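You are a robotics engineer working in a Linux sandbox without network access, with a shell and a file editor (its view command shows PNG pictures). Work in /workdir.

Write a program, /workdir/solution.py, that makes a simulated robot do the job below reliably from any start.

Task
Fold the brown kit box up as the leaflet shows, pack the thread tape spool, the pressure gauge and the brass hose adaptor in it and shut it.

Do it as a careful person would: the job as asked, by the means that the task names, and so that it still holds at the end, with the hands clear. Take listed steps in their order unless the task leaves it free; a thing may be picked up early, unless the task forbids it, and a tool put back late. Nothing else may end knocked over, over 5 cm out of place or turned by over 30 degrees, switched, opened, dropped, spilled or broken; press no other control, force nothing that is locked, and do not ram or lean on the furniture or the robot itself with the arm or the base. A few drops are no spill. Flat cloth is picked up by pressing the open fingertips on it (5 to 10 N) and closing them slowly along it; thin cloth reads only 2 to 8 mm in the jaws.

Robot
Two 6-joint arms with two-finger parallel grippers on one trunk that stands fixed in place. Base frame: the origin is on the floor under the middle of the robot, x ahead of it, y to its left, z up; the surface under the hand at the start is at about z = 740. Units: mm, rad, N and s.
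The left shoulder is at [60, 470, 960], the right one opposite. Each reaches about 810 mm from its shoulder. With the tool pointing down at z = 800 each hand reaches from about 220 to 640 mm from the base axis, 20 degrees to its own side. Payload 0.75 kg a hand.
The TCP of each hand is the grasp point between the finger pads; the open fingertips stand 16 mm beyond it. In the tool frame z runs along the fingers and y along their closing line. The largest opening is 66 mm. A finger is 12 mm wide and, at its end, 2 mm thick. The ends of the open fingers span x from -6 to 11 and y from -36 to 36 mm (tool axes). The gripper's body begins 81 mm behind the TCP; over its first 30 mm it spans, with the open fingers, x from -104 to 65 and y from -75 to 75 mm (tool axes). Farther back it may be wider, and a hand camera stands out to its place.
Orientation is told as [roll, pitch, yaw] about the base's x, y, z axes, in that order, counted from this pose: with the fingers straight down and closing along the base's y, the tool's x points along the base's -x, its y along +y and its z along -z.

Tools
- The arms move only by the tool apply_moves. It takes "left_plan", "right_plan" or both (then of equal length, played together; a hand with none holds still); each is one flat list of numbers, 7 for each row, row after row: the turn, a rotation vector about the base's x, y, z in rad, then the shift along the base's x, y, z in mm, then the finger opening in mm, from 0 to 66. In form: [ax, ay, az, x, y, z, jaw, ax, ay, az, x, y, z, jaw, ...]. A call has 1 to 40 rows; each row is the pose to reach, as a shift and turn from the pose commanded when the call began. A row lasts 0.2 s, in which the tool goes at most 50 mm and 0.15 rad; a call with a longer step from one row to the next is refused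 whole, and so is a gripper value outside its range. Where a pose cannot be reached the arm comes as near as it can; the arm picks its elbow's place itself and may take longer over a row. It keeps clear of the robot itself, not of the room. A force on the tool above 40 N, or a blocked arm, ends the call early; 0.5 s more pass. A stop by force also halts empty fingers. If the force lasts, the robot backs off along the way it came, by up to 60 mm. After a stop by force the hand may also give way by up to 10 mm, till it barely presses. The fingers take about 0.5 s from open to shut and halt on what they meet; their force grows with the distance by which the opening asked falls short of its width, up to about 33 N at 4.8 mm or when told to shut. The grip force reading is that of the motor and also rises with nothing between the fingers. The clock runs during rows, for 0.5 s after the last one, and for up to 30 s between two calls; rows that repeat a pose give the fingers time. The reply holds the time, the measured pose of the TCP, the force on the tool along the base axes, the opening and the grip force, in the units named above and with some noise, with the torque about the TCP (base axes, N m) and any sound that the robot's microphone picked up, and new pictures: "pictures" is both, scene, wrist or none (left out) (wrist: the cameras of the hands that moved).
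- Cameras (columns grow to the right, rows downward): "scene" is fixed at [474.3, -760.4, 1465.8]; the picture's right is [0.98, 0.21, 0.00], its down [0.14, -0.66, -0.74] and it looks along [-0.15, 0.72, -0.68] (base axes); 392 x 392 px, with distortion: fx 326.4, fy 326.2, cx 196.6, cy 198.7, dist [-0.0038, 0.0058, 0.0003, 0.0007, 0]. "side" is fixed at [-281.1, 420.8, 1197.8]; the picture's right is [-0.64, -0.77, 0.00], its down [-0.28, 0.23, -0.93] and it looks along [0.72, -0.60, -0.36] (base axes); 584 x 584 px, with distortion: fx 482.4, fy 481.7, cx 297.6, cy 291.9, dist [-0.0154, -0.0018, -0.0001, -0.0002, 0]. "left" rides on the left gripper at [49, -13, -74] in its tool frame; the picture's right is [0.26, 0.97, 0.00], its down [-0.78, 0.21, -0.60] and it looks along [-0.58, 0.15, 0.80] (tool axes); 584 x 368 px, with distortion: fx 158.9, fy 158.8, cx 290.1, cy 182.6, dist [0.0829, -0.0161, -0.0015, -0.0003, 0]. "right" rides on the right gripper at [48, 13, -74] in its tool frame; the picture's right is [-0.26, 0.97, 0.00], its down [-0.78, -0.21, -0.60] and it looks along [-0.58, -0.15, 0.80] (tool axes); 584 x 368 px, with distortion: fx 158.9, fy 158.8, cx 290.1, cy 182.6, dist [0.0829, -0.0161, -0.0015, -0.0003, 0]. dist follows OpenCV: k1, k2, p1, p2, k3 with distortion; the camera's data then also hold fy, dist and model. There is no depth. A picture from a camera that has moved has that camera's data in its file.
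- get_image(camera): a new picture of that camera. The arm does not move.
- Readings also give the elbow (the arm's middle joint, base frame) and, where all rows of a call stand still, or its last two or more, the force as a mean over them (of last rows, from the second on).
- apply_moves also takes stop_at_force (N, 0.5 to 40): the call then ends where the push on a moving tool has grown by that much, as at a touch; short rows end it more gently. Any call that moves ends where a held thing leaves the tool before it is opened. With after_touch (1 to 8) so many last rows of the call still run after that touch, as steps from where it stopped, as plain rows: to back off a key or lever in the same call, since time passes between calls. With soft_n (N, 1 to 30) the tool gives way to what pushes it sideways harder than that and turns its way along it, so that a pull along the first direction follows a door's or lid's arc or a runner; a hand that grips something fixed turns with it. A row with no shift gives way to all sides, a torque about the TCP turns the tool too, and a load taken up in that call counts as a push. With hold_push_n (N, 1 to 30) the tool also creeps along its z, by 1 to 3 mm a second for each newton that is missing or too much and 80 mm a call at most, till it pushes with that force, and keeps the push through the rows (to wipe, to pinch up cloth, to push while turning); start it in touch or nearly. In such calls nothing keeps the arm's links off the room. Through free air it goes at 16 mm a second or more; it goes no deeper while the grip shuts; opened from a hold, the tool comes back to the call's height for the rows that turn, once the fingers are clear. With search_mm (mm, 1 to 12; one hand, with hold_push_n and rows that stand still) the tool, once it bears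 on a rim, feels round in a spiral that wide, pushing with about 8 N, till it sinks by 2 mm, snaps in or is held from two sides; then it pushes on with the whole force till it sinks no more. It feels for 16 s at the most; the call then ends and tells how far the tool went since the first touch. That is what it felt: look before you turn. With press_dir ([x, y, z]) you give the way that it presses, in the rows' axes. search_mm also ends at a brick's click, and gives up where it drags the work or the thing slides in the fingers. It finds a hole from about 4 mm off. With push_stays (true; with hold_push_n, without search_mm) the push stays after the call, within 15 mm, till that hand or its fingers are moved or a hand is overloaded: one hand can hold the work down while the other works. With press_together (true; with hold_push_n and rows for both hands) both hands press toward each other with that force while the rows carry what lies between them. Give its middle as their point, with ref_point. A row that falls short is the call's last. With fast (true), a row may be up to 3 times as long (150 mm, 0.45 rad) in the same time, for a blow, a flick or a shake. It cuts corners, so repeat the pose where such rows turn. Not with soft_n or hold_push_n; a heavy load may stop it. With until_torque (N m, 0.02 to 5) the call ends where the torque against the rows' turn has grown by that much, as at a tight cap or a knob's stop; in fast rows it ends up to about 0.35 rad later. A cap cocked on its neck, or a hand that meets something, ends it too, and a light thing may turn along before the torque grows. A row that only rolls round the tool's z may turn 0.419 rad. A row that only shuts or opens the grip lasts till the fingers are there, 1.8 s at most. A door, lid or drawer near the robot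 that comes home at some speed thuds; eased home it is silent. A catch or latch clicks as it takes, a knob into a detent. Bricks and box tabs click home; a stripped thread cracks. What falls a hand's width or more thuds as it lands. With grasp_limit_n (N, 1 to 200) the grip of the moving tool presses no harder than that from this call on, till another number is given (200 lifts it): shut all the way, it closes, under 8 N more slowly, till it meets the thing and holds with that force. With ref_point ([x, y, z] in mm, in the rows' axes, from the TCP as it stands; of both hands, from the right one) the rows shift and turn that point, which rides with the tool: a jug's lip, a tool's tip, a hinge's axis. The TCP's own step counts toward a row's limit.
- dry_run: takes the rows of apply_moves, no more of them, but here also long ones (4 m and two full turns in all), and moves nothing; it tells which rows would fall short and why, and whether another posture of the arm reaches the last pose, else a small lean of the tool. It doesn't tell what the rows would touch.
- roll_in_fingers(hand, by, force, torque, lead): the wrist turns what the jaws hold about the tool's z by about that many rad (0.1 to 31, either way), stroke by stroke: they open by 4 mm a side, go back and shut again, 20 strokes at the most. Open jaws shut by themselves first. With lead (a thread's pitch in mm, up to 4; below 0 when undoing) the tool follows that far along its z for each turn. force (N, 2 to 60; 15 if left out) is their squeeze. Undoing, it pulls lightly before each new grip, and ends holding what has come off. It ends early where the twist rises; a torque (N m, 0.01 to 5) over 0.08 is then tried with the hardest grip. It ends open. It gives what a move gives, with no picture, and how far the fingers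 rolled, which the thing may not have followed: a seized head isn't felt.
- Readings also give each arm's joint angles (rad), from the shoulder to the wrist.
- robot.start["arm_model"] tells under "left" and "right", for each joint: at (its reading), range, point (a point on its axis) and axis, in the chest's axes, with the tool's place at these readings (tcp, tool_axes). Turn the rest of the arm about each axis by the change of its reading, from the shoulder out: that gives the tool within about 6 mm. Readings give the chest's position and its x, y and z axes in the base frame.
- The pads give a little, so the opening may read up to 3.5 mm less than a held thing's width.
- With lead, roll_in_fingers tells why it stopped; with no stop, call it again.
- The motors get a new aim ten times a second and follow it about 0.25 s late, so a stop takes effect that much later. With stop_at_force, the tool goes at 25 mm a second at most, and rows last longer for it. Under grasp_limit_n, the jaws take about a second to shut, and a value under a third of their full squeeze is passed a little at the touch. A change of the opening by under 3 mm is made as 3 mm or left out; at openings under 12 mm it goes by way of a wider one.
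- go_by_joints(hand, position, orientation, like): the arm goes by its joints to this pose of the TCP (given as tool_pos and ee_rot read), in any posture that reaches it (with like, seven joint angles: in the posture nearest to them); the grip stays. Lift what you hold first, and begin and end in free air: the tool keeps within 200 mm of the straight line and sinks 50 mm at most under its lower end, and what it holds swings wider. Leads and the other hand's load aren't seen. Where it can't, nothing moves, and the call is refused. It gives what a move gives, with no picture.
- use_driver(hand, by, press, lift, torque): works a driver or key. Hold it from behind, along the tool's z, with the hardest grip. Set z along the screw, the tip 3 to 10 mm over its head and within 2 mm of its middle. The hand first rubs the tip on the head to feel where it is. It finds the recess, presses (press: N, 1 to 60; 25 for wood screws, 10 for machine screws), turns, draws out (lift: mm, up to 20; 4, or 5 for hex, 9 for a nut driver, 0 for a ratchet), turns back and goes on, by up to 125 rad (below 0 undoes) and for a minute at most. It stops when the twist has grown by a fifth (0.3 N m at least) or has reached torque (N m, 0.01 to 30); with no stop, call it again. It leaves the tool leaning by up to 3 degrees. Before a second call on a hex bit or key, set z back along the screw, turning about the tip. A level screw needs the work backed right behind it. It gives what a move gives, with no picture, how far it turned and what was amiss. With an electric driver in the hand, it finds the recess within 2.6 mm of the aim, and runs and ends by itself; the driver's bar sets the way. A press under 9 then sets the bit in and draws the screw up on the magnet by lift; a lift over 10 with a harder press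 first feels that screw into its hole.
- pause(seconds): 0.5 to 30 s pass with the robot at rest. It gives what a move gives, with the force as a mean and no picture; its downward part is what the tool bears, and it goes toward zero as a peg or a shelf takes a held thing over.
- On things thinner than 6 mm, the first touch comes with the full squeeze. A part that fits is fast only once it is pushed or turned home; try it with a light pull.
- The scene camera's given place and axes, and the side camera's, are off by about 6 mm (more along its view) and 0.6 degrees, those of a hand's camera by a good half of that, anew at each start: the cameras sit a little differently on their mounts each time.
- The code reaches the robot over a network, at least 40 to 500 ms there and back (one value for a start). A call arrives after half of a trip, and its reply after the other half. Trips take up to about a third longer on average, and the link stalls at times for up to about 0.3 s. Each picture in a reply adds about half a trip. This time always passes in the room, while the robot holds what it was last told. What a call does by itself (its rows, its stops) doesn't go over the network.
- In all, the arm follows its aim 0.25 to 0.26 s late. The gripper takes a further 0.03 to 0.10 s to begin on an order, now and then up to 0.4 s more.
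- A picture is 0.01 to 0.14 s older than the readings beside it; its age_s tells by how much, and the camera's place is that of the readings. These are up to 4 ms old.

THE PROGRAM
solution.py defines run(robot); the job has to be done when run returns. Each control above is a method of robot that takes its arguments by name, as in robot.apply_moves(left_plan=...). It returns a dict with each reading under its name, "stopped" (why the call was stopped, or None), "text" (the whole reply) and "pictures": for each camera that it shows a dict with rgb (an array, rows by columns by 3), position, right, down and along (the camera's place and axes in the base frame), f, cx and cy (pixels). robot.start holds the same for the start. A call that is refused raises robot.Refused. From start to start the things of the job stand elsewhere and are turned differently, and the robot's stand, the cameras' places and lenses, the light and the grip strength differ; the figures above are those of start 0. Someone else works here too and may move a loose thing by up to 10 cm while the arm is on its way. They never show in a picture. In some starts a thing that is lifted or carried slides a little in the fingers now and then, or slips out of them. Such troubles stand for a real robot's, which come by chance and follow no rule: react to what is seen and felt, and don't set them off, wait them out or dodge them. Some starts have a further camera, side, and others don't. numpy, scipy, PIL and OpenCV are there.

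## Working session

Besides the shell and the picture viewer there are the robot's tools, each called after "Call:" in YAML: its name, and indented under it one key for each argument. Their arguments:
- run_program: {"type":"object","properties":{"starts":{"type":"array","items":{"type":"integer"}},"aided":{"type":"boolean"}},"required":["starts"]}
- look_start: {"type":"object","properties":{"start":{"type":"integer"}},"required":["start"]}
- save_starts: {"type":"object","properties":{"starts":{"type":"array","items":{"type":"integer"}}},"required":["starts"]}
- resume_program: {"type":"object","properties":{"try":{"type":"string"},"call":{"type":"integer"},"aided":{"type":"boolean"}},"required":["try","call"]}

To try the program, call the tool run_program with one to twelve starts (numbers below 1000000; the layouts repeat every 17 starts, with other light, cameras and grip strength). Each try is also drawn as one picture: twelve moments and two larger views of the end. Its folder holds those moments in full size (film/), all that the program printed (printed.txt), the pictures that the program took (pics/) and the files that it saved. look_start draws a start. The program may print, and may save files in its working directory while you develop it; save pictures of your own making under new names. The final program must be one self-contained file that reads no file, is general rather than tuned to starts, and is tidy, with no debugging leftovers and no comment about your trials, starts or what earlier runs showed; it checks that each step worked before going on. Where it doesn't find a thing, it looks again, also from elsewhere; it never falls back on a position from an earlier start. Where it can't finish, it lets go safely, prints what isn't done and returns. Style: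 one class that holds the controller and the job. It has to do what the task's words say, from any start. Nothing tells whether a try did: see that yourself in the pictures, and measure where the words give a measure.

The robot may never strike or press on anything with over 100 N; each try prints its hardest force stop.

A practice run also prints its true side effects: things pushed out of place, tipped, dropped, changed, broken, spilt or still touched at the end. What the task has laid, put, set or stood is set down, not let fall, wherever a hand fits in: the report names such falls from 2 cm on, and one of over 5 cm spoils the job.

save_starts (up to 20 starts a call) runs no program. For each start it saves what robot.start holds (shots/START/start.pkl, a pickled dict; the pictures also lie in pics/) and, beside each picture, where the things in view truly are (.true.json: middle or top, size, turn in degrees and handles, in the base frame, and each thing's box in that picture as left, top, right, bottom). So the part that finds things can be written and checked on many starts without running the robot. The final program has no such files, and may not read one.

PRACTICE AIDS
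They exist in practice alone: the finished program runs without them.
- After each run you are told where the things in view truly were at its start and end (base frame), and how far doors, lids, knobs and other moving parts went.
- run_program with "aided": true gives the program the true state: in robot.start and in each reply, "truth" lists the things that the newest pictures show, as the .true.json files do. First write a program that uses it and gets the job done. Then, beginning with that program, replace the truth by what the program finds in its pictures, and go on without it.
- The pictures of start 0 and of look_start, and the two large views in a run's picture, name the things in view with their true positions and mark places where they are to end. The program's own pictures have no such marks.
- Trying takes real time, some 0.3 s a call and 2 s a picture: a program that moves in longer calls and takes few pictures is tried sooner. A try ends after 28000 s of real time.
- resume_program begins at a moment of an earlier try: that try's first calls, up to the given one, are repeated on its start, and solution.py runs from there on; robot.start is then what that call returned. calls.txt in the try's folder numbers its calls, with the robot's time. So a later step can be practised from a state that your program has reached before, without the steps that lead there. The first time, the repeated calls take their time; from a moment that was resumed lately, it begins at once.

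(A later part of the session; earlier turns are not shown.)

```bash
cd /workdir && cat part_vision.py
```

```text
    # ---- the box as a model ---------------------------------------------------------------

    def box(self, state=None):
        """Axes and origin of the box frame."""
        x, y, yaw = (self.state if state is None else state)[SLOT['box']]
        return about(2, yaw), np.array([x, y, TABLE + HALF])

    def place(self):
        return self.state[SLOT['box']].copy()

    def folds(self, state=None):
        return dict(zip(HINGES, (self.state if state is None else state)[SLOT['folds']]))

    def expect(self, name, angle, spread):
        """Set what a crease is believed to stand at."""
        i = SLOT['folds'].start + HINGES.index(name)
        self.state[i] = angle
        self.doubt[i, :] = self.doubt[:, i] = 0
        self.doubt[i, i] = spread ** 2

    def loosen(self, shift, swing):
        """The box has been touched and may have slid."""
        self.doubt[SLOT['box'], SLOT['box']] += np.diag([shift, shift, swing]) ** 2

    def frames(self, folds=None, state=None):
        """For each panel: how its flat coordinates map to the room, and its crease (point, axis)."""
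        folds = {**self.folds(state), **(folds or {})}
        out = {'base': (*self.box(state), np.zeros(3), np.zeros(3))}
        for name in HINGES:
            parent, point, way, _ = PANELS[name]
            axes, origin = out[parent][:2]
            point, axis = np.array([*point, 0.0]), np.array([way[1], -way[0], 0.0])
            fold = turn(axis * np.radians(folds[name]))
            out[name] = (axes @ fold, origin + axes @ (point - fold @ point), origin + axes @ point, axes @ axis)
        return out

    @staticmethod
    def rim(frames, pitch=3.5):
        """Points along the panels' outlines, with outward and face normals and the panel's number."""
        points, outward, faces, owner = [], [], [], []
        for i, name in enumerate(NAMES):
            axes, origin = frames[name][:2]
            corners = np.array([(*c, 0) for c in PANELS[name][3]], float)
            for a, b in zip(corners, np.roll(corners, -1, 0)):
                length = np.linalg.norm(b - a)
                count = max(1, int((length - 3) / pitch))
                along = 2 + (length - 4) * (np.arange(count) + .5) / count
                points.append((a + along[:, None] * (b - a) / length) @ axes.T + origin)
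                outward.append(np.tile(axes @ np.cross(b - a, Z) / length, (count, 1)))
                faces.append(np.tile(axes[:, 2], (count, 1)))
                owner.append(np.full(count, i))
        return tuple(np.concatenate(v) for v in (points, outward, faces, owner))

    @staticmethod
    def hits(frames, eye, points):
        """Per panel, at what share of the way from the eye to each point the ray meets it."""
        out = np.full((len(NAMES), len(points)), np.inf)
        for i, name in enumerate(NAMES):
            axes, origin = frames[name][:2]
            start, ray = (eye - origin) @ axes, (points - eye) @ axes
            share = -start[2] / np.where(abs(ray[:, 2]) < 1e-9, 1e-9, ray[:, 2])
            spot = start[:2] + ray[:, :2] * share[:, None]
            corners = np.array(PANELS[name][3], float)
            normals = (np.roll(corners, -1, 0) - corners)[:, ::-1] * [1, -1]
            inside = (spot @ normals.T < (corners * normals).sum(1)).all(1) & (share > 0)
            out[i, inside] = share[inside]
        return out

    # ---- seeing ---------------------------------------------------------------------------

    def shot(self, camera, reply=None):
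        """A picture, with the joints that it was taken at."""
        reply = reply or self.robot.get_image(camera=camera)
        picture = dict(reply['pictures'][camera], camera=camera)
        red, green, blue = np.moveaxis(picture['rgb'].astype(np.float32), -1, 0)
        mat = (green > red * 1.2) & (green > blue) & (green > 50)
        if mat.mean() > (.3 if camera in self.balance else .01):
            self.balance[camera] = MAT / np.median(picture['rgb'][mat], 0)
        picture['image'] = (picture['rgb'] * self.balance.get(camera, 1.0)).astype(np.float32)
        u, _, v = np.linalg.svd(np.array([picture['right'], picture['down'], picture['along']]).T)
        picture['axes'], picture['eye'] = u @ v, np.array(picture['position'], float)
        picture['q'] = {h: self.joints(h) for h in HANDS}
        picture['jaws'] = {h: self.reading[h + '_opening'] for h in HANDS}
        return picture

    def view(self, shot, state=None):
        """The shot with its camera's place as now estimated."""
        state, camera = self.state if state is None else state, shot['camera']
        if camera in HANDS:
            axes, tip = self.pose(camera, shot['q'][camera], state)
            return dict(shot, axes=axes @ self.mount[camera][0], eye=tip + axes @ self.mount[camera][1])
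        error = state[SLOT[camera]]
        return dict(shot, axes=turn(error[3:]) @ shot['axes'], eye=shot['eye'] + error[:3])

    def calibrate_mounts(self):
        """Find where each hand camera sits from the outline of its own fingers."""
        shots = {h: [self.shot(h, self.robot.start)] for h in HANDS}
        for jaw in (40, 15):
            self.play({h: [(self.aim[h], jaw, self.load[h])] for h in HANDS}, rest=3, free=False, pictures='wrist')
            for hand in HANDS:
                shots[hand].append(self.shot(hand, self.reading))
        for hand in HANDS:
            axes, tcp = self.read_pose(hand)
            told = axes.T @ shots[hand][-1]['axes'], (shots[hand][-1]['eye'] - tcp) @ axes - TIP
            self.mount[hand] = self.fit_mount(shots[hand], *told)

    def fit_mount(self, shots, axes, eye):
        def moved(shot, x):
            return dict(shot, axes=turn(x[:3]) @ axes, eye=eye + x[3:])

        def misses(x):
            return np.concatenate([((project(moved(s, x), p) - m) * n).sum(1) for s, p, m, n in found])

        x, steps = np.zeros(6), np.diag([1e-4] * 3 + [1e-2] * 3)
        prior = np.diag([.004] * 3 + [3.5] * 3) ** 2
        for reach in (22, 14, 8, 4, 2):
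            found = [(s, *self.finger_edges(moved(s, x), reach)) for s in shots]
            for _ in range(4):
                miss = misses(x)
                J = np.array([(misses(x + step) - miss) / step.sum() for step in steps]).T
                sigma = max(.4, reach / 5)
                weight = 1 / (sigma ** 2 + miss ** 2) / 3
                x = x - np.linalg.solve(J.T @ (J * weight[:, None]) + np.linalg.inv(prior),
                                        J.T @ (weight * miss) + np.linalg.solve(prior, x))
        return turn(x[:3]) @ axes, eye + x[3:]

    @staticmethod
    def finger_edges(view, reach):
        a, b, a_up, b_up = np.array([[9.2, .5, 16.2], [-.6, .1, 15.2], [15, 14.5, -14], [-11.3, 3, -14]]) - TIP
        lines = [(p, q, t) for p, q, ts in ((a, b, np.linspace(.2, .8, 6)), (a, a_up, np.linspace(.08, 1, 14)),
                                            (b, b_up, np.linspace(.08, 1, 14))) for t in ts]
        pad, flip = Y * view['jaws'][view['camera']] / 2, np.array([1, -1, 1])
        points, along, middle = (np.r_[v, v * flip] for v in (
            np.array([p + (q - p) * t + pad for p, q, t in lines]), np.array([unit(q - p) for p, q, _ in lines]),
            np.tile((a + b + a_up + b_up) / 4 + pad, (len(lines), 1))))
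        pixels = project(view, points)
        normal = unit((project(view, points + along) - pixels)[:, ::-1] * [-1, 1])
        normal *= np.sign(((pixels - project(view, middle)) * normal).sum(1))[:, None]
        offsets = np.arange(-reach - 1.5, reach + 1.51, .5)
        grey = sample(view['rgb'].mean(2).astype(np.float32), pixels[:, None] + normal[:, None] * offsets[:, None])
        slope = (grey[:, 4:] - grey[:, :-4])[:, 1:-1]
        score = slope * (grey[:, :-6] < 65)
        best = np.clip(score.argmax(1), 1, score.shape[1] - 2)
        good = score[np.arange(len(best)), best] > 20
        found = pixels + normal * (offsets[3:-3][best] + peak(slope, best) / 2)[:, None]
        return points[good], found[good], normal[good]

    def outline(self, view, frames, pitch=3.5):
        """The model's edges that a view shows: points, the way out across them, their panel, and if no card lies behind."""
        points, outward, faces, owner = self.rim(frames, pitch)
        sight = view['eye'] - points
        points = points + faces * (np.sign((sight * faces).sum(1)) * HALF * ((sight * outward).sum(1) < 0))[:, None]
        along = np.cross(outward, faces)
        across = unit(np.cross(along, sight))
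        across *= np.sign((across * outward).sum(1))[:, None]
        beyond = np.min([self.hits(frames, view['eye'], points + across * d) for d in (2.5, 5)], 0)
        clear = np.array([abs((points - frames[name][1]) @ frames[name][0][:, 2]) > 6 for name in NAMES])
        keep = (np.isinf(beyond) | (beyond > 1) & clear).all(0)
        pixels = project(view, points)
        normal = unit((project(view, points + along) - pixels)[:, ::-1] * [-1, 1])
        normal *= np.sign(((project(view, points + across) - pixels) * normal).sum(1))[:, None]
        return tuple(v[keep] for v in (points, across, pixels, normal, owner, np.isinf(beyond).all(0)))

    def card_edges(self, view, frames, reach):
        """Model points on the box's silhouette and where the picture shows card meeting the mat near them."""
        points, _, pixels, normal, owner, free = self.outline(view, frames)
        offsets = np.arange(-reach - 3, reach + 3.01, .5)
        strip = sample(view['image'], pixels[:, None] + normal[:, None] * offsets[:, None])
        stuff, signal = colours(strip), strip[..., 0] - .6 * strip[..., 1]
        slope = signal[:, 4:-8] - signal[:, 8:-4]
        score = slope * (stuff['card'][:, :-12] & stuff['mat'][:, 12:])
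        best = np.clip(score.argmax(1), 1, score.shape[1] - 2)
        good = free & (score[np.arange(len(best)), best] > 10)
        found = pixels + normal * (offsets[6:-6][best] + peak(slope, best) / 2)[:, None]
        return points[good], found[good], normal[good], owner[good]

    def evidence(self, shots, folds=None, names=NAMES, width=3.0):
        """How many points along some panels' edges the shots bear out, and how many they contradict."""
        frames, votes = self.frames(folds), []
        for view in map(self.view, shots):
            _, _, pixels, normal, owner, free = self.outline(view, frames, 5)
            own = np.isin(owner, [NAMES.index(name) for name in names])
            for offset in (width * .6, width):
                sides = sample(view['image'], pixels[:, None] + normal[:, None] * [[-offset], [offset]])
                card, mat = (colours(sides)[k].T for k in ('card', 'mat'))
                contrast = abs(np.diff(np.log(sides.sum(2) + 20))[:, 0])
                votes.append(np.select([mat[0], ~card[0], mat[1], ~card[1], free],
                                       [-1, 0, 1, 0, -1], np.clip(contrast * 6 - .5, -.5, 1)) * own / 2)
        votes = np.concatenate(votes)
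        return votes[votes > 0].sum(), -votes[votes < 0].sum()

    def edge_equations(self, shot, state, frames, reach):
        """The misses of the model's edges in a shot (pixels) and how they change with the state."""
        view = self.view(shot, state)
        points, found, normal, owner = self.card_edges(view, frames, reach)
        pixels = project(view, points)
        pull = np.stack([((project(view, points + e * .01) - pixels) * normal).sum(1) * 100 for e in (X, Y, Z)], 1)
        J = np.zeros((len(points), len(state)))
        for key in (shot['camera'], shot['camera'] + ' here'):
            for i in range(len(state))[SLOT.get(key, slice(0))]:
                nudged = self.view(shot, state + np.eye(len(state))[i] * 1e-4)
                swing, shift = turn_of(nudged['axes'] @ view['axes'].T), nudged['eye'] - view['eye']
                J[:, i] = -(pull * (shift + np.cross(swing, points - view['eye']))).sum(1) * 1e4
        J[:, SLOT['box']] = np.c_[pull[:, :2], np.cross(points - frames['base'][1], pull)[:, 2]]
        for i, name in enumerate(NAMES):
            own = owner == i
            while name != 'base':
                point, axis = frames[name][2:]
                J[own, SLOT['folds'].start + HINGES.index(name)] = np.radians(
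                    np.cross(points[own] - point, pull[own]) @ axis)
                name = PANELS[name][0]
        return ((pixels - found) * normal).sum(1), J

    def fit(self, shots, reaches=(14, 8, 4, 2.5, 2)):
        """Update the whole estimate from shots of one moment; gives the number of edge points that agree."""
        for shot in shots:
            hand = shot['camera']
            if hand in HANDS:
                q, here = shot['q'][hand], SLOT[hand + ' here']
                keep = np.exp(-np.linalg.norm((q - self.looked_from.get(hand, q)) * [2, 2, 2, 1, 1, 1]) / 1.2)
                self.state[here] *= keep
                self.doubt[here, :] *= keep
                self.doubt[:, here] *= keep
                self.doubt[here, here] += np.diag(SPREAD[here] ** 2 * (1.02 - keep ** 2))
                self.looked_from[hand] = q
        prior, state = np.linalg.inv(self.doubt), self.state.copy()
        for reach in reaches:
            frames = self.frames(state=state)
            miss, J = (np.concatenate(v) for v in zip(*[
                self.edge_equations(s, state, frames, reach if s['camera'] in HANDS else max(2, reach / 2.5))
                for s in shots]))
            change = np.zeros(len(state))
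            for _ in range(5):
                weight = 1 / (max(.4, reach / 5) ** 2 + (miss + J @ change) ** 2) / 6
                total = J.T @ (J * weight[:, None]) + prior
                change = -np.linalg.solve(total, J.T @ (weight * miss) + prior @ (state - self.state))
            state += change
        agree = int((abs(miss + J @ change) < 1).sum())
        if agree >= 30:
            self.state, self.doubt = state, np.linalg.inv(total)
        return agree

    def measure(self, shots, name, angles, along=()):
        """Take a crease to stand at the angle that the edges of its panel, and of some along with it, bear out best.

        Gives False, and changes nothing, where the shots leave the angle open.
        """
        def score(angle):
            return np.subtract(*self.evidence(shots, {name: angle}, (name, *along)))

        scores = np.array([score(a) - abs(a - self.folds()[name]) / 30 for a in angles])
        best = angles[scores.argmax()]
        margin = scores.max() - scores[abs(angles - best) > 13].max(initial=0)
        self.note('measure', name, best, scores.max(), margin, self.true_folds().get(name))
        if margin < 2.5:
            return False
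        near = best + np.arange(-6, 6.1)
        weights = np.exp([score(a) - scores.max() for a in near])
        self.expect(name, near @ weights / weights.sum(), 2)
        self.fit(shots, (3, 2))
        return True

    @staticmethod
    def layer(view, plus, minus=None):
        """A picture that is 1 on one stuff, -1 on another and 0 elsewhere."""
        stuff = colours(view['image'])
        return cv2.blur(stuff[plus].astype(np.float32) - stuff.get(minus, 0), (2, 2) if view['camera'] in HANDS else (1, 1))

    def find_box(self, shots, middle, span, step):
        """Search for the box, folded as it is believed to be, by its silhouette; gives its place and how well that agrees."""
        axes, origin = self.box()
        shapes = []
        for view in map(self.view, shots):
            points, across, _, _, _, free = self.outline(view, self.frames(), 16)
            sight = points - view['eye']
            level = unit(across - sight * across[:, 2:] / sight[:, 2:])
            sides = [(points + level * d - origin)[free] @ axes + HALF * Z for d in (-step[0] / 2, step[0] / 2)]
            shapes.append((view, self.layer(view, 'card', 'mat'), *sides))

        def score(places):
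            return sum(sign * sample(layer, project(view, placed(points, places))).mean(1) / 2
                       for view, layer, *sides in shapes for sign, points in zip((1, -1), sides))

        return best_place(score, middle, span, step)

    def believe(self, place):
        """Take the box to be at about a place."""
        self.state[SLOT['box']] = place
        self.doubt[SLOT['box'], :] = self.doubt[:, SLOT['box']] = 0
        self.loosen(8, .05)

    def find_leaflet(self, shots):
        """Put the leaflet's board among the obstacles."""
        def board(across, up):
            spots = grid(across, up)
            return np.c_[spots[:, 0] * LEAFLET[0], spots[:, 1] * LEAFLET[2], spots[:, 1] * LEAFLET[1]]

        face = board(np.linspace(-.94, .94, 10), (.04, .3, .6, .9))
        around = np.r_[board((-1.1, 1.1), (.1, .3, .6, .9)), board(np.linspace(-.9, .9, 10), [0]) - 16 * Y]
        views = [(view, self.layer(view, 'white', 'mat')) for view in map(self.view, shots)]

        def score(places):
            return sum(sign * sample(layer, project(view, placed(points, places))).mean(1)
                       for view, layer in views for sign, points in ((1, face), (-.7, around)))

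        place, agreement = best_place(score, [600, 100, -1.2], (250, 400, 1.1), (20, 25, .1))
        if agreement > .4:
            self.obstacles = placed(board(np.linspace(-1, 1, 22), np.linspace(0, 1, 14)), place)

    def find_table(self, shots):
        """The table's edges, as the hull of the patch of mat and card that the box lies on."""
        xs, ys = np.arange(100, 850, 5.0), np.arange(-650, 750, 5.0)
        cells = grid(xs, ys, [TABLE]).reshape(len(xs), len(ys), 3)
        seen = np.any([sample(self.layer(view, 'mat'), project(view, cells)) > .6 for view in map(self.view, shots)], 0)
        seen = cv2.morphologyEx(seen.astype(np.uint8), cv2.MORPH_OPEN, np.ones((3, 3), np.uint8))
        rim = self.rim(self.frames())[0][:, :2]
        linked = cv2.dilate(seen, np.ones((5, 5), np.uint8))
        cv2.fillConvexPoly(linked, ((rim[ConvexHull(rim).vertices] - cells[0, 0, :2]) / 5)[:, ::-1].astype(np.int32), 1)
        labels = cv2.connectedComponents(linked)[1]
        own = labels == labels[tuple(((self.box()[1] - cells[0, 0])[:2] / 5).astype(int))]
        self.edges = ConvexHull(np.r_[cells[own & (seen > 0), :2], rim]).equations

    def inside_table(self, points):
        """How far inside the table's edges some points lie."""
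        return -(points[..., :2] @ self.edges[:, :2].T + self.edges[:, 2]).max(-1)

    def find_part(self, name, shots, middle, span, step):
        """The place (x, y, yaw) near a middle where the shots show a part best, and how well they do (about 0 to 1)."""
        radius, height, _, colour, rings = PARTS[name]
        tests = []
        for view in map(self.view, shots):
            ground = self.layer(view, 'mat') + self.layer(view, 'card')
            sight = unit(np.r_[middle[:2], TABLE] - view['eye'])
            side, around = unit(np.cross(sight, Z)), ring(1, 0, 16)[:, :2]
            way, flat = around @ [side, np.cross(side, sight)], around @ [side, np.cross(Z, side)]
            edge = flat * radius + Z * height * (flat @ sight > 0)[:, None]
            gap = max(1.5, 1.3 * np.linalg.norm(np.r_[middle[:2], TABLE] - view['eye']) / view['f'])
            tests += [(view, ground, edge + way * gap, .3), (view, ground, edge - way * gap, -.3)]
            tests += [(view, self.layer(view, colour), ring(r, height), .7 / len(rings)) for r in rings]
            if name == 'gauge':
                tests += [(view, self.layer(view, 'red') + self.layer(view, 'white'), ring(radius + 3, height), -.6)]
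            if name == 'adaptor':
                tests += [(view, self.layer(view, 'white'), ring(radius + 3, height), -1.5)]

        def score(places):
            return (sum(weight * sample(layer, project(view, placed(points, places))).mean(1) for view, layer, points, weight in tests)
                    - (self.inside_table(places) < 0) * 9)

        place, agreement = best_place(score, np.r_[middle[:2], 0], (*span, 0), (step, step, 1))
        if name == 'gauge':
            stem, yaws = grid((26, 30, 34), (-2, 2), [height / 2]), np.arange(72) * np.pi / 36
            brass = sum(sample(self.layer(view, 'brass'), project(view, placed(stem, grid(place[:1], place[1:2], yaws)))).sum(1)
                        for view in map(self.view, shots))
            place[2] = np.angle((brass ** 2) @ np.exp(1j * yaws)) if brass.max() > 2 else np.nan
        return place, agreement
```

```bash
cd /workdir && cat part_plan.py
```

```text
    # ---- keeping clear --------------------------------------------------------------------

    def balls(self, hand, axes, tip, jaw):
        """The centres and radii of balls that fill hand and forearm, for any array of poses."""
        centres, radii = hand_balls(axes, tip, jaw)
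        elbow, wrist = (p[..., None, :] for p in self.arm_pose(hand, self.joints_for(hand, axes, tip))[2:])
        return np.concatenate([centres, wrist + (elbow - wrist) * np.array([[.2], [.4], [.65]])], -2), np.r_[radii, 42, 42, 36]

    def body(self, hand):
        """The balls of a hand where it now is, as rows of x, y, z, radius."""
        centres, radii = self.balls(hand, *self.pose(hand), self.jaw[hand])
        return np.c_[centres, radii]

    def swept(self, hand, ways, index):
        """The balls of a hand at all poses of one way of a track."""
        centres, radii = self.balls(hand, ways.axes[index], ways.tips[index], ways.jaw)
        return np.c_[centres.reshape(-1, 3), np.tile(radii, len(centres))]

    def strained(self, hand, ways, index):
        """The balls of a hand where it is commanded to be while it pushes: the soft joints have to lead."""
        q = self.joints_for(hand, ways.axes[index, 0], ways.tips[index, 0])
        return self.balls(hand, *self.pose(hand, q + ways.push @ self.jacobian(hand, q)[..., :3, :] / STIFF), ways.jaw)

    def part_balls(self, name):
        radius, height = PARTS[name][:2]
        points = ring(radius - 9, height - 10, 8)
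        if name == 'gauge':
            points = np.r_[points, ring(STEM - 9, height - 10, 1 if np.isfinite(self.parts[name][2]) else 12)]
        return balls_at(placed(points, np.nan_to_num(self.parts[name])), 10)

    def scenery(self, without=()):
        """Balls on what stands up from the table: the box's panels, the parts and the leaflet."""
        points, _, _, owner = self.rim(self.frames(), 14)
        kept = (points[:, 2] > TABLE + 8) & ~np.isin(np.array(NAMES)[owner], list(without))
        return np.vstack([balls_at(points[kept], 2), balls_at(self.obstacles[:0 if 'leaflet' in without else None], 10),
                          *[self.part_balls(name) for name in self.parts if name not in without]])

    @staticmethod
    def gap(centres, radii, others):
        if not len(others):
            return np.full(centres.shape[:-2], 1e3)
        centres = (centres - others[0, :3]).astype(np.float32)
        spots = (others[:, :3] - others[0, :3]).astype(np.float32)
        square = (centres ** 2).sum(-1)[..., None] + (spots ** 2).sum(1) - 2 * centres @ spots.T
        return ((np.sqrt(np.maximum(square, 0)) - others[:, 3].astype(np.float32)).min(-1) - radii).min(-1)

    @staticmethod
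    def for_fingers(ways, scenery):
        """A track in which the ways are disliked that bring a finger near the scenery."""
        x, y, z = np.moveaxis((scenery[:, :3] - ways.tips[..., None, :]) @ ways.axes, -1, 0)
        y, up = abs(y) - ways.jaw / 2, np.clip(-z, 0, 100)
        gap = (np.max([y - 2 - .42 * up, -y - 3, x - 5 - .2 * up, -x - 5 - .36 * up, z], 0) - scenery[:, 3]).min((1, 2), initial=1e3)
        return ways._replace(dislike=np.where(gap < -3, np.inf, ways.dislike + (np.maximum(12 - gap, 0) / 7) ** 2))

    def room(self, centres, radii, arms, scenery, touching=False):
        """The least gap to the table, the robot's plate, another arm and the scenery, which the fingers may be touching."""
        palm = 2 * len(FINGER_BALLS)
        first = palm if touching else 0
        plate = np.hypot(np.maximum(centres[..., 0] - PLATE[0], 0), np.maximum(centres[..., 2] - PLATE[1], 0)) - radii
        return np.min([(centres[..., palm:, 2] - radii[palm:]).min(-1) - TABLE, plate.min(-1),
                       self.gap(centres, radii, arms) - self.arm_gap,
                       self.gap(centres[..., first:, :], radii[first:], scenery) + 6 * touching], 0)

    def effort(self, hand, ways):
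        """What each way of a track costs the arm's joints; infinite where it can't be followed."""
        q = self.joints_for(hand, ways.axes, ways.tips)
        margin = np.minimum(q - Q_LOW - [0, 0, .48, 0, 0, 0], Q_HIGH - q).min(-2) / [1, .35, .8, 1, .9, 1.3]
        wrist = ways.tips - ways.axes[..., 2] * 218
        able = ((margin.min(-1) > .13) & (abs(np.diff(q, axis=-2, prepend=q[..., :1, :])).max((-1, -2)) < 1.5)
                & ((wrist[..., 0] > PLATE[0] + 40) | (wrist[..., 2] > PLATE[1] + 40)).all(-1))
        cost = (np.maximum(.5 - margin, 0) ** 2).sum(-1) * 20 + .15 * abs(q[..., 0, :] - self.aim[hand]).max(-1)
        return np.where(able, cost + ways.dislike, np.inf)

    def choose(self, hand, ways, scenery, arms=(), limit=np.inf):
        """The cost and the index of the best way of a track; None for the index if none costs less than the limit."""
        off_table = ((ways.tips[..., 2] < TABLE + 8) & (self.inside_table(ways.tips) < 20)).any(1)
        effort = np.where(off_table, np.inf, self.effort(hand, ways))
        order, best = effort.argsort()[:600], (limit, None)
        for some in np.array_split(order, len(order) // 20 + 1):
            if effort[some[0]] >= best[0]:
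                break
            centres, radii = self.balls(hand, ways.axes[some], ways.tips[some], ways.jaw)
            near = np.concatenate([centres[:, :centres.shape[1] - ways.alone], self.strained(hand, ways, some)[0][:, None]], 1)
            room = np.minimum(self.room(centres, radii, (), scenery, ways.touching).min(1),
                              self.gap(near, radii, arms).min(1) - self.arm_gap)
            cost = np.where(room < 3, np.inf, effort[some] + (np.maximum(25 - room, 0) / 15) ** 2)
            if cost.min() < best[0]:
                best = cost.min(), int(some[cost.argmin()])
        return best

    def choose_hand(self, ways, scenery, hands=HANDS, limit=np.inf):
        """The cost, the hand and the index of the best way of a track for either hand."""
        best = limit, None, None
        for hand in hands:
            cost, index = self.choose(hand, ways, scenery, (), best[0])
            if index is not None:
                best = cost, hand, index
        return best

    def plan_team(self, work, helper, hands=HANDS, limit=np.inf):
        """The cost, the working hand and the ways (its own, the other hand's) to do two tracks side by side."""
        scenery, best = self.scenery(PARTS), (limit, None, None, None)
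        if helper is None:
            return (*self.choose_hand(work, scenery, hands, limit), None)
        for hand in hands:
            team = ((hand, work), (OTHER[hand], helper))
            alone = [self.choose(*member, scenery, (), best[0]) for member in team]
            for first in (0, 1):
                (cost, index), (least, _) = alone[first], alone[1 - first]
                if cost + least < best[0]:
                    leader, ways = team[first]
                    arms = np.r_[self.swept(leader, in_company(ways), index), np.c_[self.strained(leader, ways, index)]]
                    extra, other = self.choose(*team[1 - first], scenery, arms, best[0] - cost)
                    if other is not None:
                        best = (cost + extra, hand, *((index, other) if first == 0 else (other, index)))
        return best

    def footprint(self, places):
        """Points on the outlines of the box's panels when it stands at some places."""
        axes, origin = self.box()
        return placed((self.rim(self.frames(), 22)[0] - origin) @ axes + HALF * Z, places)

    def awkward(self, places):
        """What it costs to have the box at some places, given the table's edges, the robot and the leaflet."""
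        points = self.footprint(places)
        base = self.inside_table(placed(np.c_[PANELS['base'][3], np.zeros(4)], places)).min(1)
        overhang = np.maximum(-self.inside_table(points), 0).max(1)
        under = np.maximum(np.where(points[..., 2] > TABLE + 10, PLATE[0] + 25, PLATE[0] - 50) - points[..., 0], 0).max(1)
        gap = self.gap(points, 0, balls_at(self.obstacles[self.obstacles[:, 2] < TABLE + 30], 0))
        return (overhang / 50) ** 2 + (under / 30) ** 2 + (np.maximum(20 - base, 0) / 12) ** 2 + (np.maximum(45 - gap, 0) / 12) ** 2

    def bother(self, name):
        """What it costs to have a part in the way."""
        return 0 if name in self.packed else 30 if name in self.stuck else 1

    def in_the_way(self, zone):
        """The parts on the table that touch some balls."""
        return [name for name in self.parts
                if name not in self.packed and self.gap(self.part_balls(name)[:, :3], 10, zone) < 0]

    def zone(self, team, places=()):
        """Balls on the room that some hands (hand, track, index) need, and the box at some places."""
        return np.vstack([balls_at(self.footprint(np.reshape(places, (-1, 3))), 22),
                          *[self.swept(*member) + [0, 0, 0, 14] for member in team if member[2] is not None]])

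    def holding(self, spots, against=np.zeros(3)):
        """The ways to press the card down with the shut fingers at one of some spots (x, y, dislike), against a push."""
        usable = STANCES[:, 2] % 60 == 0
        pairs = grid(range(len(spots)), np.flatnonzero(usable)).astype(int)
        spots = np.array(spots, float)[pairs[:, 0]]
        tips = placed(spots * [1, 1, 0], self.place())[:, None] + np.array([[3], [62]]) * Z
        dislike = spots[:, 2] + (STANCES[pairs[:, 1], 1] / 60) ** 2
        ways = track(self.box()[0] @ STANCE_AXES[pairs[:, 1]], tips, 0, dislike)._replace(push=-BRACE * against - 18 * Z)
        return self.for_fingers(ways, self.scenery([*PARTS, 'leaflet']) + [0, 0, 0, 3])

    def handles(self):
        """The ways to take hold of the box: by a side that stands, else by pressing on the flat card."""
        options = [(end, y, lean, flip) for end in '+-' if 70 < self.folds()['side' + end] < 110
                   for y in (-25, -5, 20) for lean in range(-45, 46, 15) for flip in (1, -1)]
        if not options:
            return self.holding([(0, 20, 0), (0, -35, .2), (0, 175, 1)])
        frames, axes, tips = self.frames(), [], []
        for end, y, lean, flip in options:
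            sign, (panel, origin) = int(end + '1'), frames['side' + end][:2]
            axes.append(panel @ about(2, np.radians(lean)) @ np.c_[Y * flip * -sign, Z * flip, -sign * X])
            tips.append(origin + panel @ [sign * 117.5, y, 0] + np.array([[0], [50]]) * Z)
        ways = track(np.array(axes), tips, 34, np.array([(lean / 70) ** 2 for _, _, lean, _ in options]))
        return self.for_fingers(ways, self.scenery(('side+', 'side-')))

    def grasps(self, name, place, yaws, leans=(0,)):
        """The ways to have a part that stands at a place between the jaws: down at it, and above it."""
        radius, height = PARTS[name][:2]
        yaw, lean = grid(yaws, np.radians(leans)).T
        axes = about(2, place[2] + yaw - np.pi / 2) @ about(1, lean) @ DOWN
        boxed = self.in_box(place)
        tips = (np.r_[place[:2], TABLE + height / 2 + 2 * HALF * boxed]
                + axes[:, :, 2] * ((height / 2 - 4 - 5 * abs(np.sin(lean))) / np.cos(lean))[:, None])
        return track(axes, tips[:, None] + np.array([[0], [70]]) * Z, min(66, 2 * radius + 26 - 18 * boxed), (lean / .5) ** 2)

    def in_box(self, place):
        return bool((abs(((np.r_[place[:2], 0] - self.box()[1]) @ self.box()[0])[:2]) < (80, 62)).all())

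    def plan_shift(self, handles, start, goal, limit=np.inf):
        """The cost, the hand, the track and its index for taking the box from place to place by one of its handles."""
        steps = [carried(handles, self.place(), place) for place in np.linspace(start, goal, 3)]
        ways = handles._replace(axes=np.concatenate([s.axes for s in steps], 1), tips=np.concatenate([s.tips for s in steps], 1))
        cost, hand, index = self.choose_hand(ways, balls_at(self.obstacles, 10), HANDS, limit)
        return cost, hand, ways, index

    def box_map(self, handles):
        """A grid of places for the box, what it costs to get to and to be at each, and the place before it on the way."""
        start = self.place()
        ticks = [s + 31 * np.arange(min(0, (low - s) // 31), max(0, (high - s) // 31) + 1)
                 for s, low, high in zip(start, (335, -240), (585, 320))]
        ticks.append(start[2] + np.arange(24 if handles.jaw else 1) * np.pi / 12)
        places, shape = grid(*ticks), [len(t) for t in ticks]
        awkward, points = self.awkward(places), self.footprint(places)
        few = self.some_ways(handles, 40)
        grip = np.min([self.effort(hand, carried(few, start, places)).min(1) for hand in HANDS], 0)
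        crowd = sum(self.bother(name) * (self.gap(points, 22, balls_at(np.r_[place[:2], TABLE], PARTS[name][0])) < 0)
                    for name, place in self.parts.items())
        toll = 1 + 2 * awkward + np.minimum(grip, 50) / 4 + crowd
        cells, links = grid(*map(range, shape)).astype(int), []
        for step in grid(*[(-1, 0, 1)] * 3).astype(int):
            near = np.flatnonzero(((cells + step >= 0) & (cells + step < shape))[:, :2].all(1))
            far = np.ravel_multi_index((cells[near] + step).T, shape, 'wrap')
            links.append((np.linalg.norm(step * [.1, .1, .15]) * (toll[near] + toll[far]) / 2, near, far))
        lengths, near, far = np.concatenate(links, 1)
        graph = coo_matrix((lengths, (near.astype(int), far.astype(int))), shape=(len(places),) * 2)
        way, before = dijkstra(graph, indices=abs(places - start).sum(1).argmin(), return_predecessors=True)
        return places, way + (way > 0) + awkward, before

    @staticmethod
    def some_ways(ways, count, usable=True):
        """A sample of the ways of a track, at their first pose only."""
        order = np.random.default_rng(0).permutation(np.flatnonzero(np.isfinite(ways.dislike) & usable))[:count]
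        return track(ways.axes[order, :1], ways.tips[order, :1], ways.jaw, ways.dislike[order])

    def team_costs(self, work, helper, hands, places):
        """A quick guess at what two tracks side by side cost with the box at each of many places."""
        def clash(others):
            centres, radii = hand_balls(others.axes[:, 0], others.tips[:, 0], others.jaw)
            gaps = np.array([self.gap(centres[:, 9:], radii[9:], np.c_[c[:, 9:].reshape(-1, 3), np.tile(radii[9:], len(c))])
                             for c in hand_balls(*in_company(work)[:3])[0]])
            return np.where(gaps < self.arm_gap + 3, np.inf, (np.maximum(40 - gaps, 0) / 25) ** 2)

        if helper is not None:
            helper = self.some_ways(helper, 1500)
            helper = self.some_ways(helper, 300, np.isfinite(clash(helper)).mean(0) > .2)
            clashes = clash(helper)
        costs = np.full(len(places), np.inf)
        for hand in hands:
            own = self.effort(hand, carried(work, self.place(), places))
            able = own.min(1) < 12
            if helper is not None and able.any():
                other = self.effort(OTHER[hand], carried(helper, self.place(), places[able]))
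                own[able] += np.array([(other + row).min(1, initial=np.inf) for row in clashes]).T * .8
            costs[able] = np.minimum(costs[able], own[able].min(1))
        return costs

    def legs(self, handles, path):
        """Split a path of places into straight moves that one hand each can make: (start, goal, hand, track, index)."""
        out = []
        while len(path) > 1:
            for i in range(len(path) - 1, 0, -1):
                if self.awkward(np.linspace(path[0], path[i], 9)).max() < self.awkward(path[:i + 1]).max() + .5:
                    _, *mover = self.plan_shift(handles, path[0], path[i], 7 if i > 1 else np.inf)
                    if mover[0]:
                        break
            else:
                return []
            out.append((path[0], path[i], *mover))
            path = path[i:]
        return out

    def better_place(self, work, helper, hands, limit):
        """Where the box should go for a step, if that and the way there cost less than a limit.

        Gives the cost, the places to move it to one after the other, and the room that all this needs.
        """
        start, handles = self.place(), self.handles()
        places, cost, before = self.box_map(handles)
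        bound = np.full(len(places), np.inf)
        near = (cost < min(limit, 40)) & (before >= 0)
        if near.any():
            bound[near] = cost[near] + self.team_costs(work, helper, hands, places[near])
        best = limit, [], None
        for count, i in enumerate(bound.argsort()):
            if bound[i] >= best[0] or count > (25 if best[1] else 250):
                break
            there = [ways and carried(ways, start, places[i]) for ways in (work, helper)]
            self.state[SLOT['box']] = places[i]
            total, hand, *indices = self.plan_team(*there, hands, best[0] - cost[i])
            self.state[SLOT['box']] = start
            if hand:
                path = [i]
                while before[path[0]] >= 0:
                    path.insert(0, before[path[0]])
                legs = self.legs(handles, np.c_[places[path, :2], np.unwrap(places[path, 2])])
                if legs:
                    zone = self.zone([*zip((hand, OTHER[hand]), there, indices), *[leg[2:] for leg in legs]],
                                     [np.linspace(*leg[:2], 12) for leg in legs])
                    total += cost[i] + .5 * (len(legs) - 1) + .7 * sum(map(self.bother, self.in_the_way(zone)))
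                    if total < best[0]:
                        best = total, [leg[1] for leg in legs], zone
        self.note('place', start, best[:2], count)
        return best

    def joint_line(self, hand, a, b):
        """Rows on the straight line between two postures."""
        tools, tcps = self.arm_pose(hand, np.linspace(a, b, 9))[:2]
        swings = np.linalg.norm(turn_of(tools[1:] @ np.swapaxes(tools[:-1], 1, 2)), axis=1)
        count = 8 * max(np.linalg.norm(np.diff(tcps, axis=0), axis=1).max() / 36, swings.max() / .125)
        return np.linspace(a, b, int(count) + 2)[1:]

    def route(self, hand, axes, tip, jaw):
        """Rows that lead through free air to a pose, over and around what is in the way; None if there are none."""
        arms, scenery = self.body(OTHER[hand]), self.scenery()

        def room(q):
            tools, tips = self.pose(hand, q)
            return np.minimum(self.room(*self.balls(hand, tools, tips, jaw), arms, scenery), tips[:, 2] - TABLE - 10), tips

        ends = [self.pose(hand, self.aim[hand]), (axes, tip)]
        shifts = [Z * 40, Z * 90, Z * 160, *(about(2, np.arange(6) * np.pi / 3) @ [90, 0, 70])]
        poses = ends + [self.parking(hand)] + [(a, p + s) for a, p in ends for s in shifts + [a[:, 2] * -60]]
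        stops = np.array([self.joints_for(hand, *pose) for pose in poses])
        able = ((stops > Q_LOW) & (stops < Q_HIGH)).all(1)
        if not able[1]:
            return None
        able[0] = True
        stops = stops[able]
        at_ends, places = room(stops[:2])
        cost, lines = np.linalg.norm(stops - stops[:, None], axis=2) * 5 + 1, {}
        while True:
            before, legs, node = dijkstra(cost, indices=0, return_predecessors=True)[1], [], 1
            while node > 0:
                legs.insert(0, (before[node], node))
                node = before[node]
            if node < 0:
                return None
            if all(leg in lines for leg in legs):
                return np.concatenate([lines[leg] for leg in legs])
            for leg in set(legs) - set(lines):
                lines[leg] = self.joint_line(hand, *stops[list(leg)])
                gaps, tips = room(lines[leg])
                wanted = np.minimum(22, (at_ends - 2 + .25 * np.linalg.norm(tips[:, None] - places, axis=2)).min(1))
                short = (wanted - gaps).clip(0).max()
                blocked = (gaps < np.minimum(wanted, 6) - 4).any()
                cost[leg] = np.inf if blocked else len(lines[leg]) + 1 + short ** 2 / 4

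    def travel(self, hand, axes, tip, jaw, **how):
        rows = self.route(hand, axes, tip, max(jaw, self.jaw[hand]))
        if rows is None:
            raise RuntimeError(f'no free way for the {hand} hand')
        self.play({hand: [(q, jaw, np.zeros(3)) for q in rows]}, **how)

    @staticmethod
    def parking(hand):
        side = 1 if hand == 'left' else -1
        return leaning(-45 * side, 10, -45 * side), np.array([320.0, 350 * side, TABLE + 210])

    def viewpoints(self, hand, keys, ranges, sight, known):
        """Poses from which a hand's camera sees some points, best along a line of sight and unlike known postures."""
        eye = self.mount[hand][1]
        axes = np.tile(STANCE_AXES, (len(ranges), 1, 1))
        far = np.repeat(ranges, len(STANCE_AXES))
        tips = keys.mean(0) - apply(axes, eye + unit(np.array([-.1, 0, 1])) * far[:, None])
        rays = (keys - (tips + axes @ eye)[:, None]) @ axes
        seen = (abs(rays[..., 0] / rays[..., 2] + .11) < .31) & (abs(rays[..., 1] / rays[..., 2]) < 1.2)
        dislike = 5 * (1 - seen.mean(1)) + far / 200 + 8 * (1 - axes[:, :, 2] @ sight)
        for q in known:
            dislike += 4 * np.exp(-np.linalg.norm((self.joints_for(hand, axes, tips) - q) * [2, 2, 2, 1.5, 1.5, .7], axis=1))
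        return track(axes, tips[:, None], 0, np.where(tips[:, 2] > TABLE + 70, dislike, np.inf), False)
```

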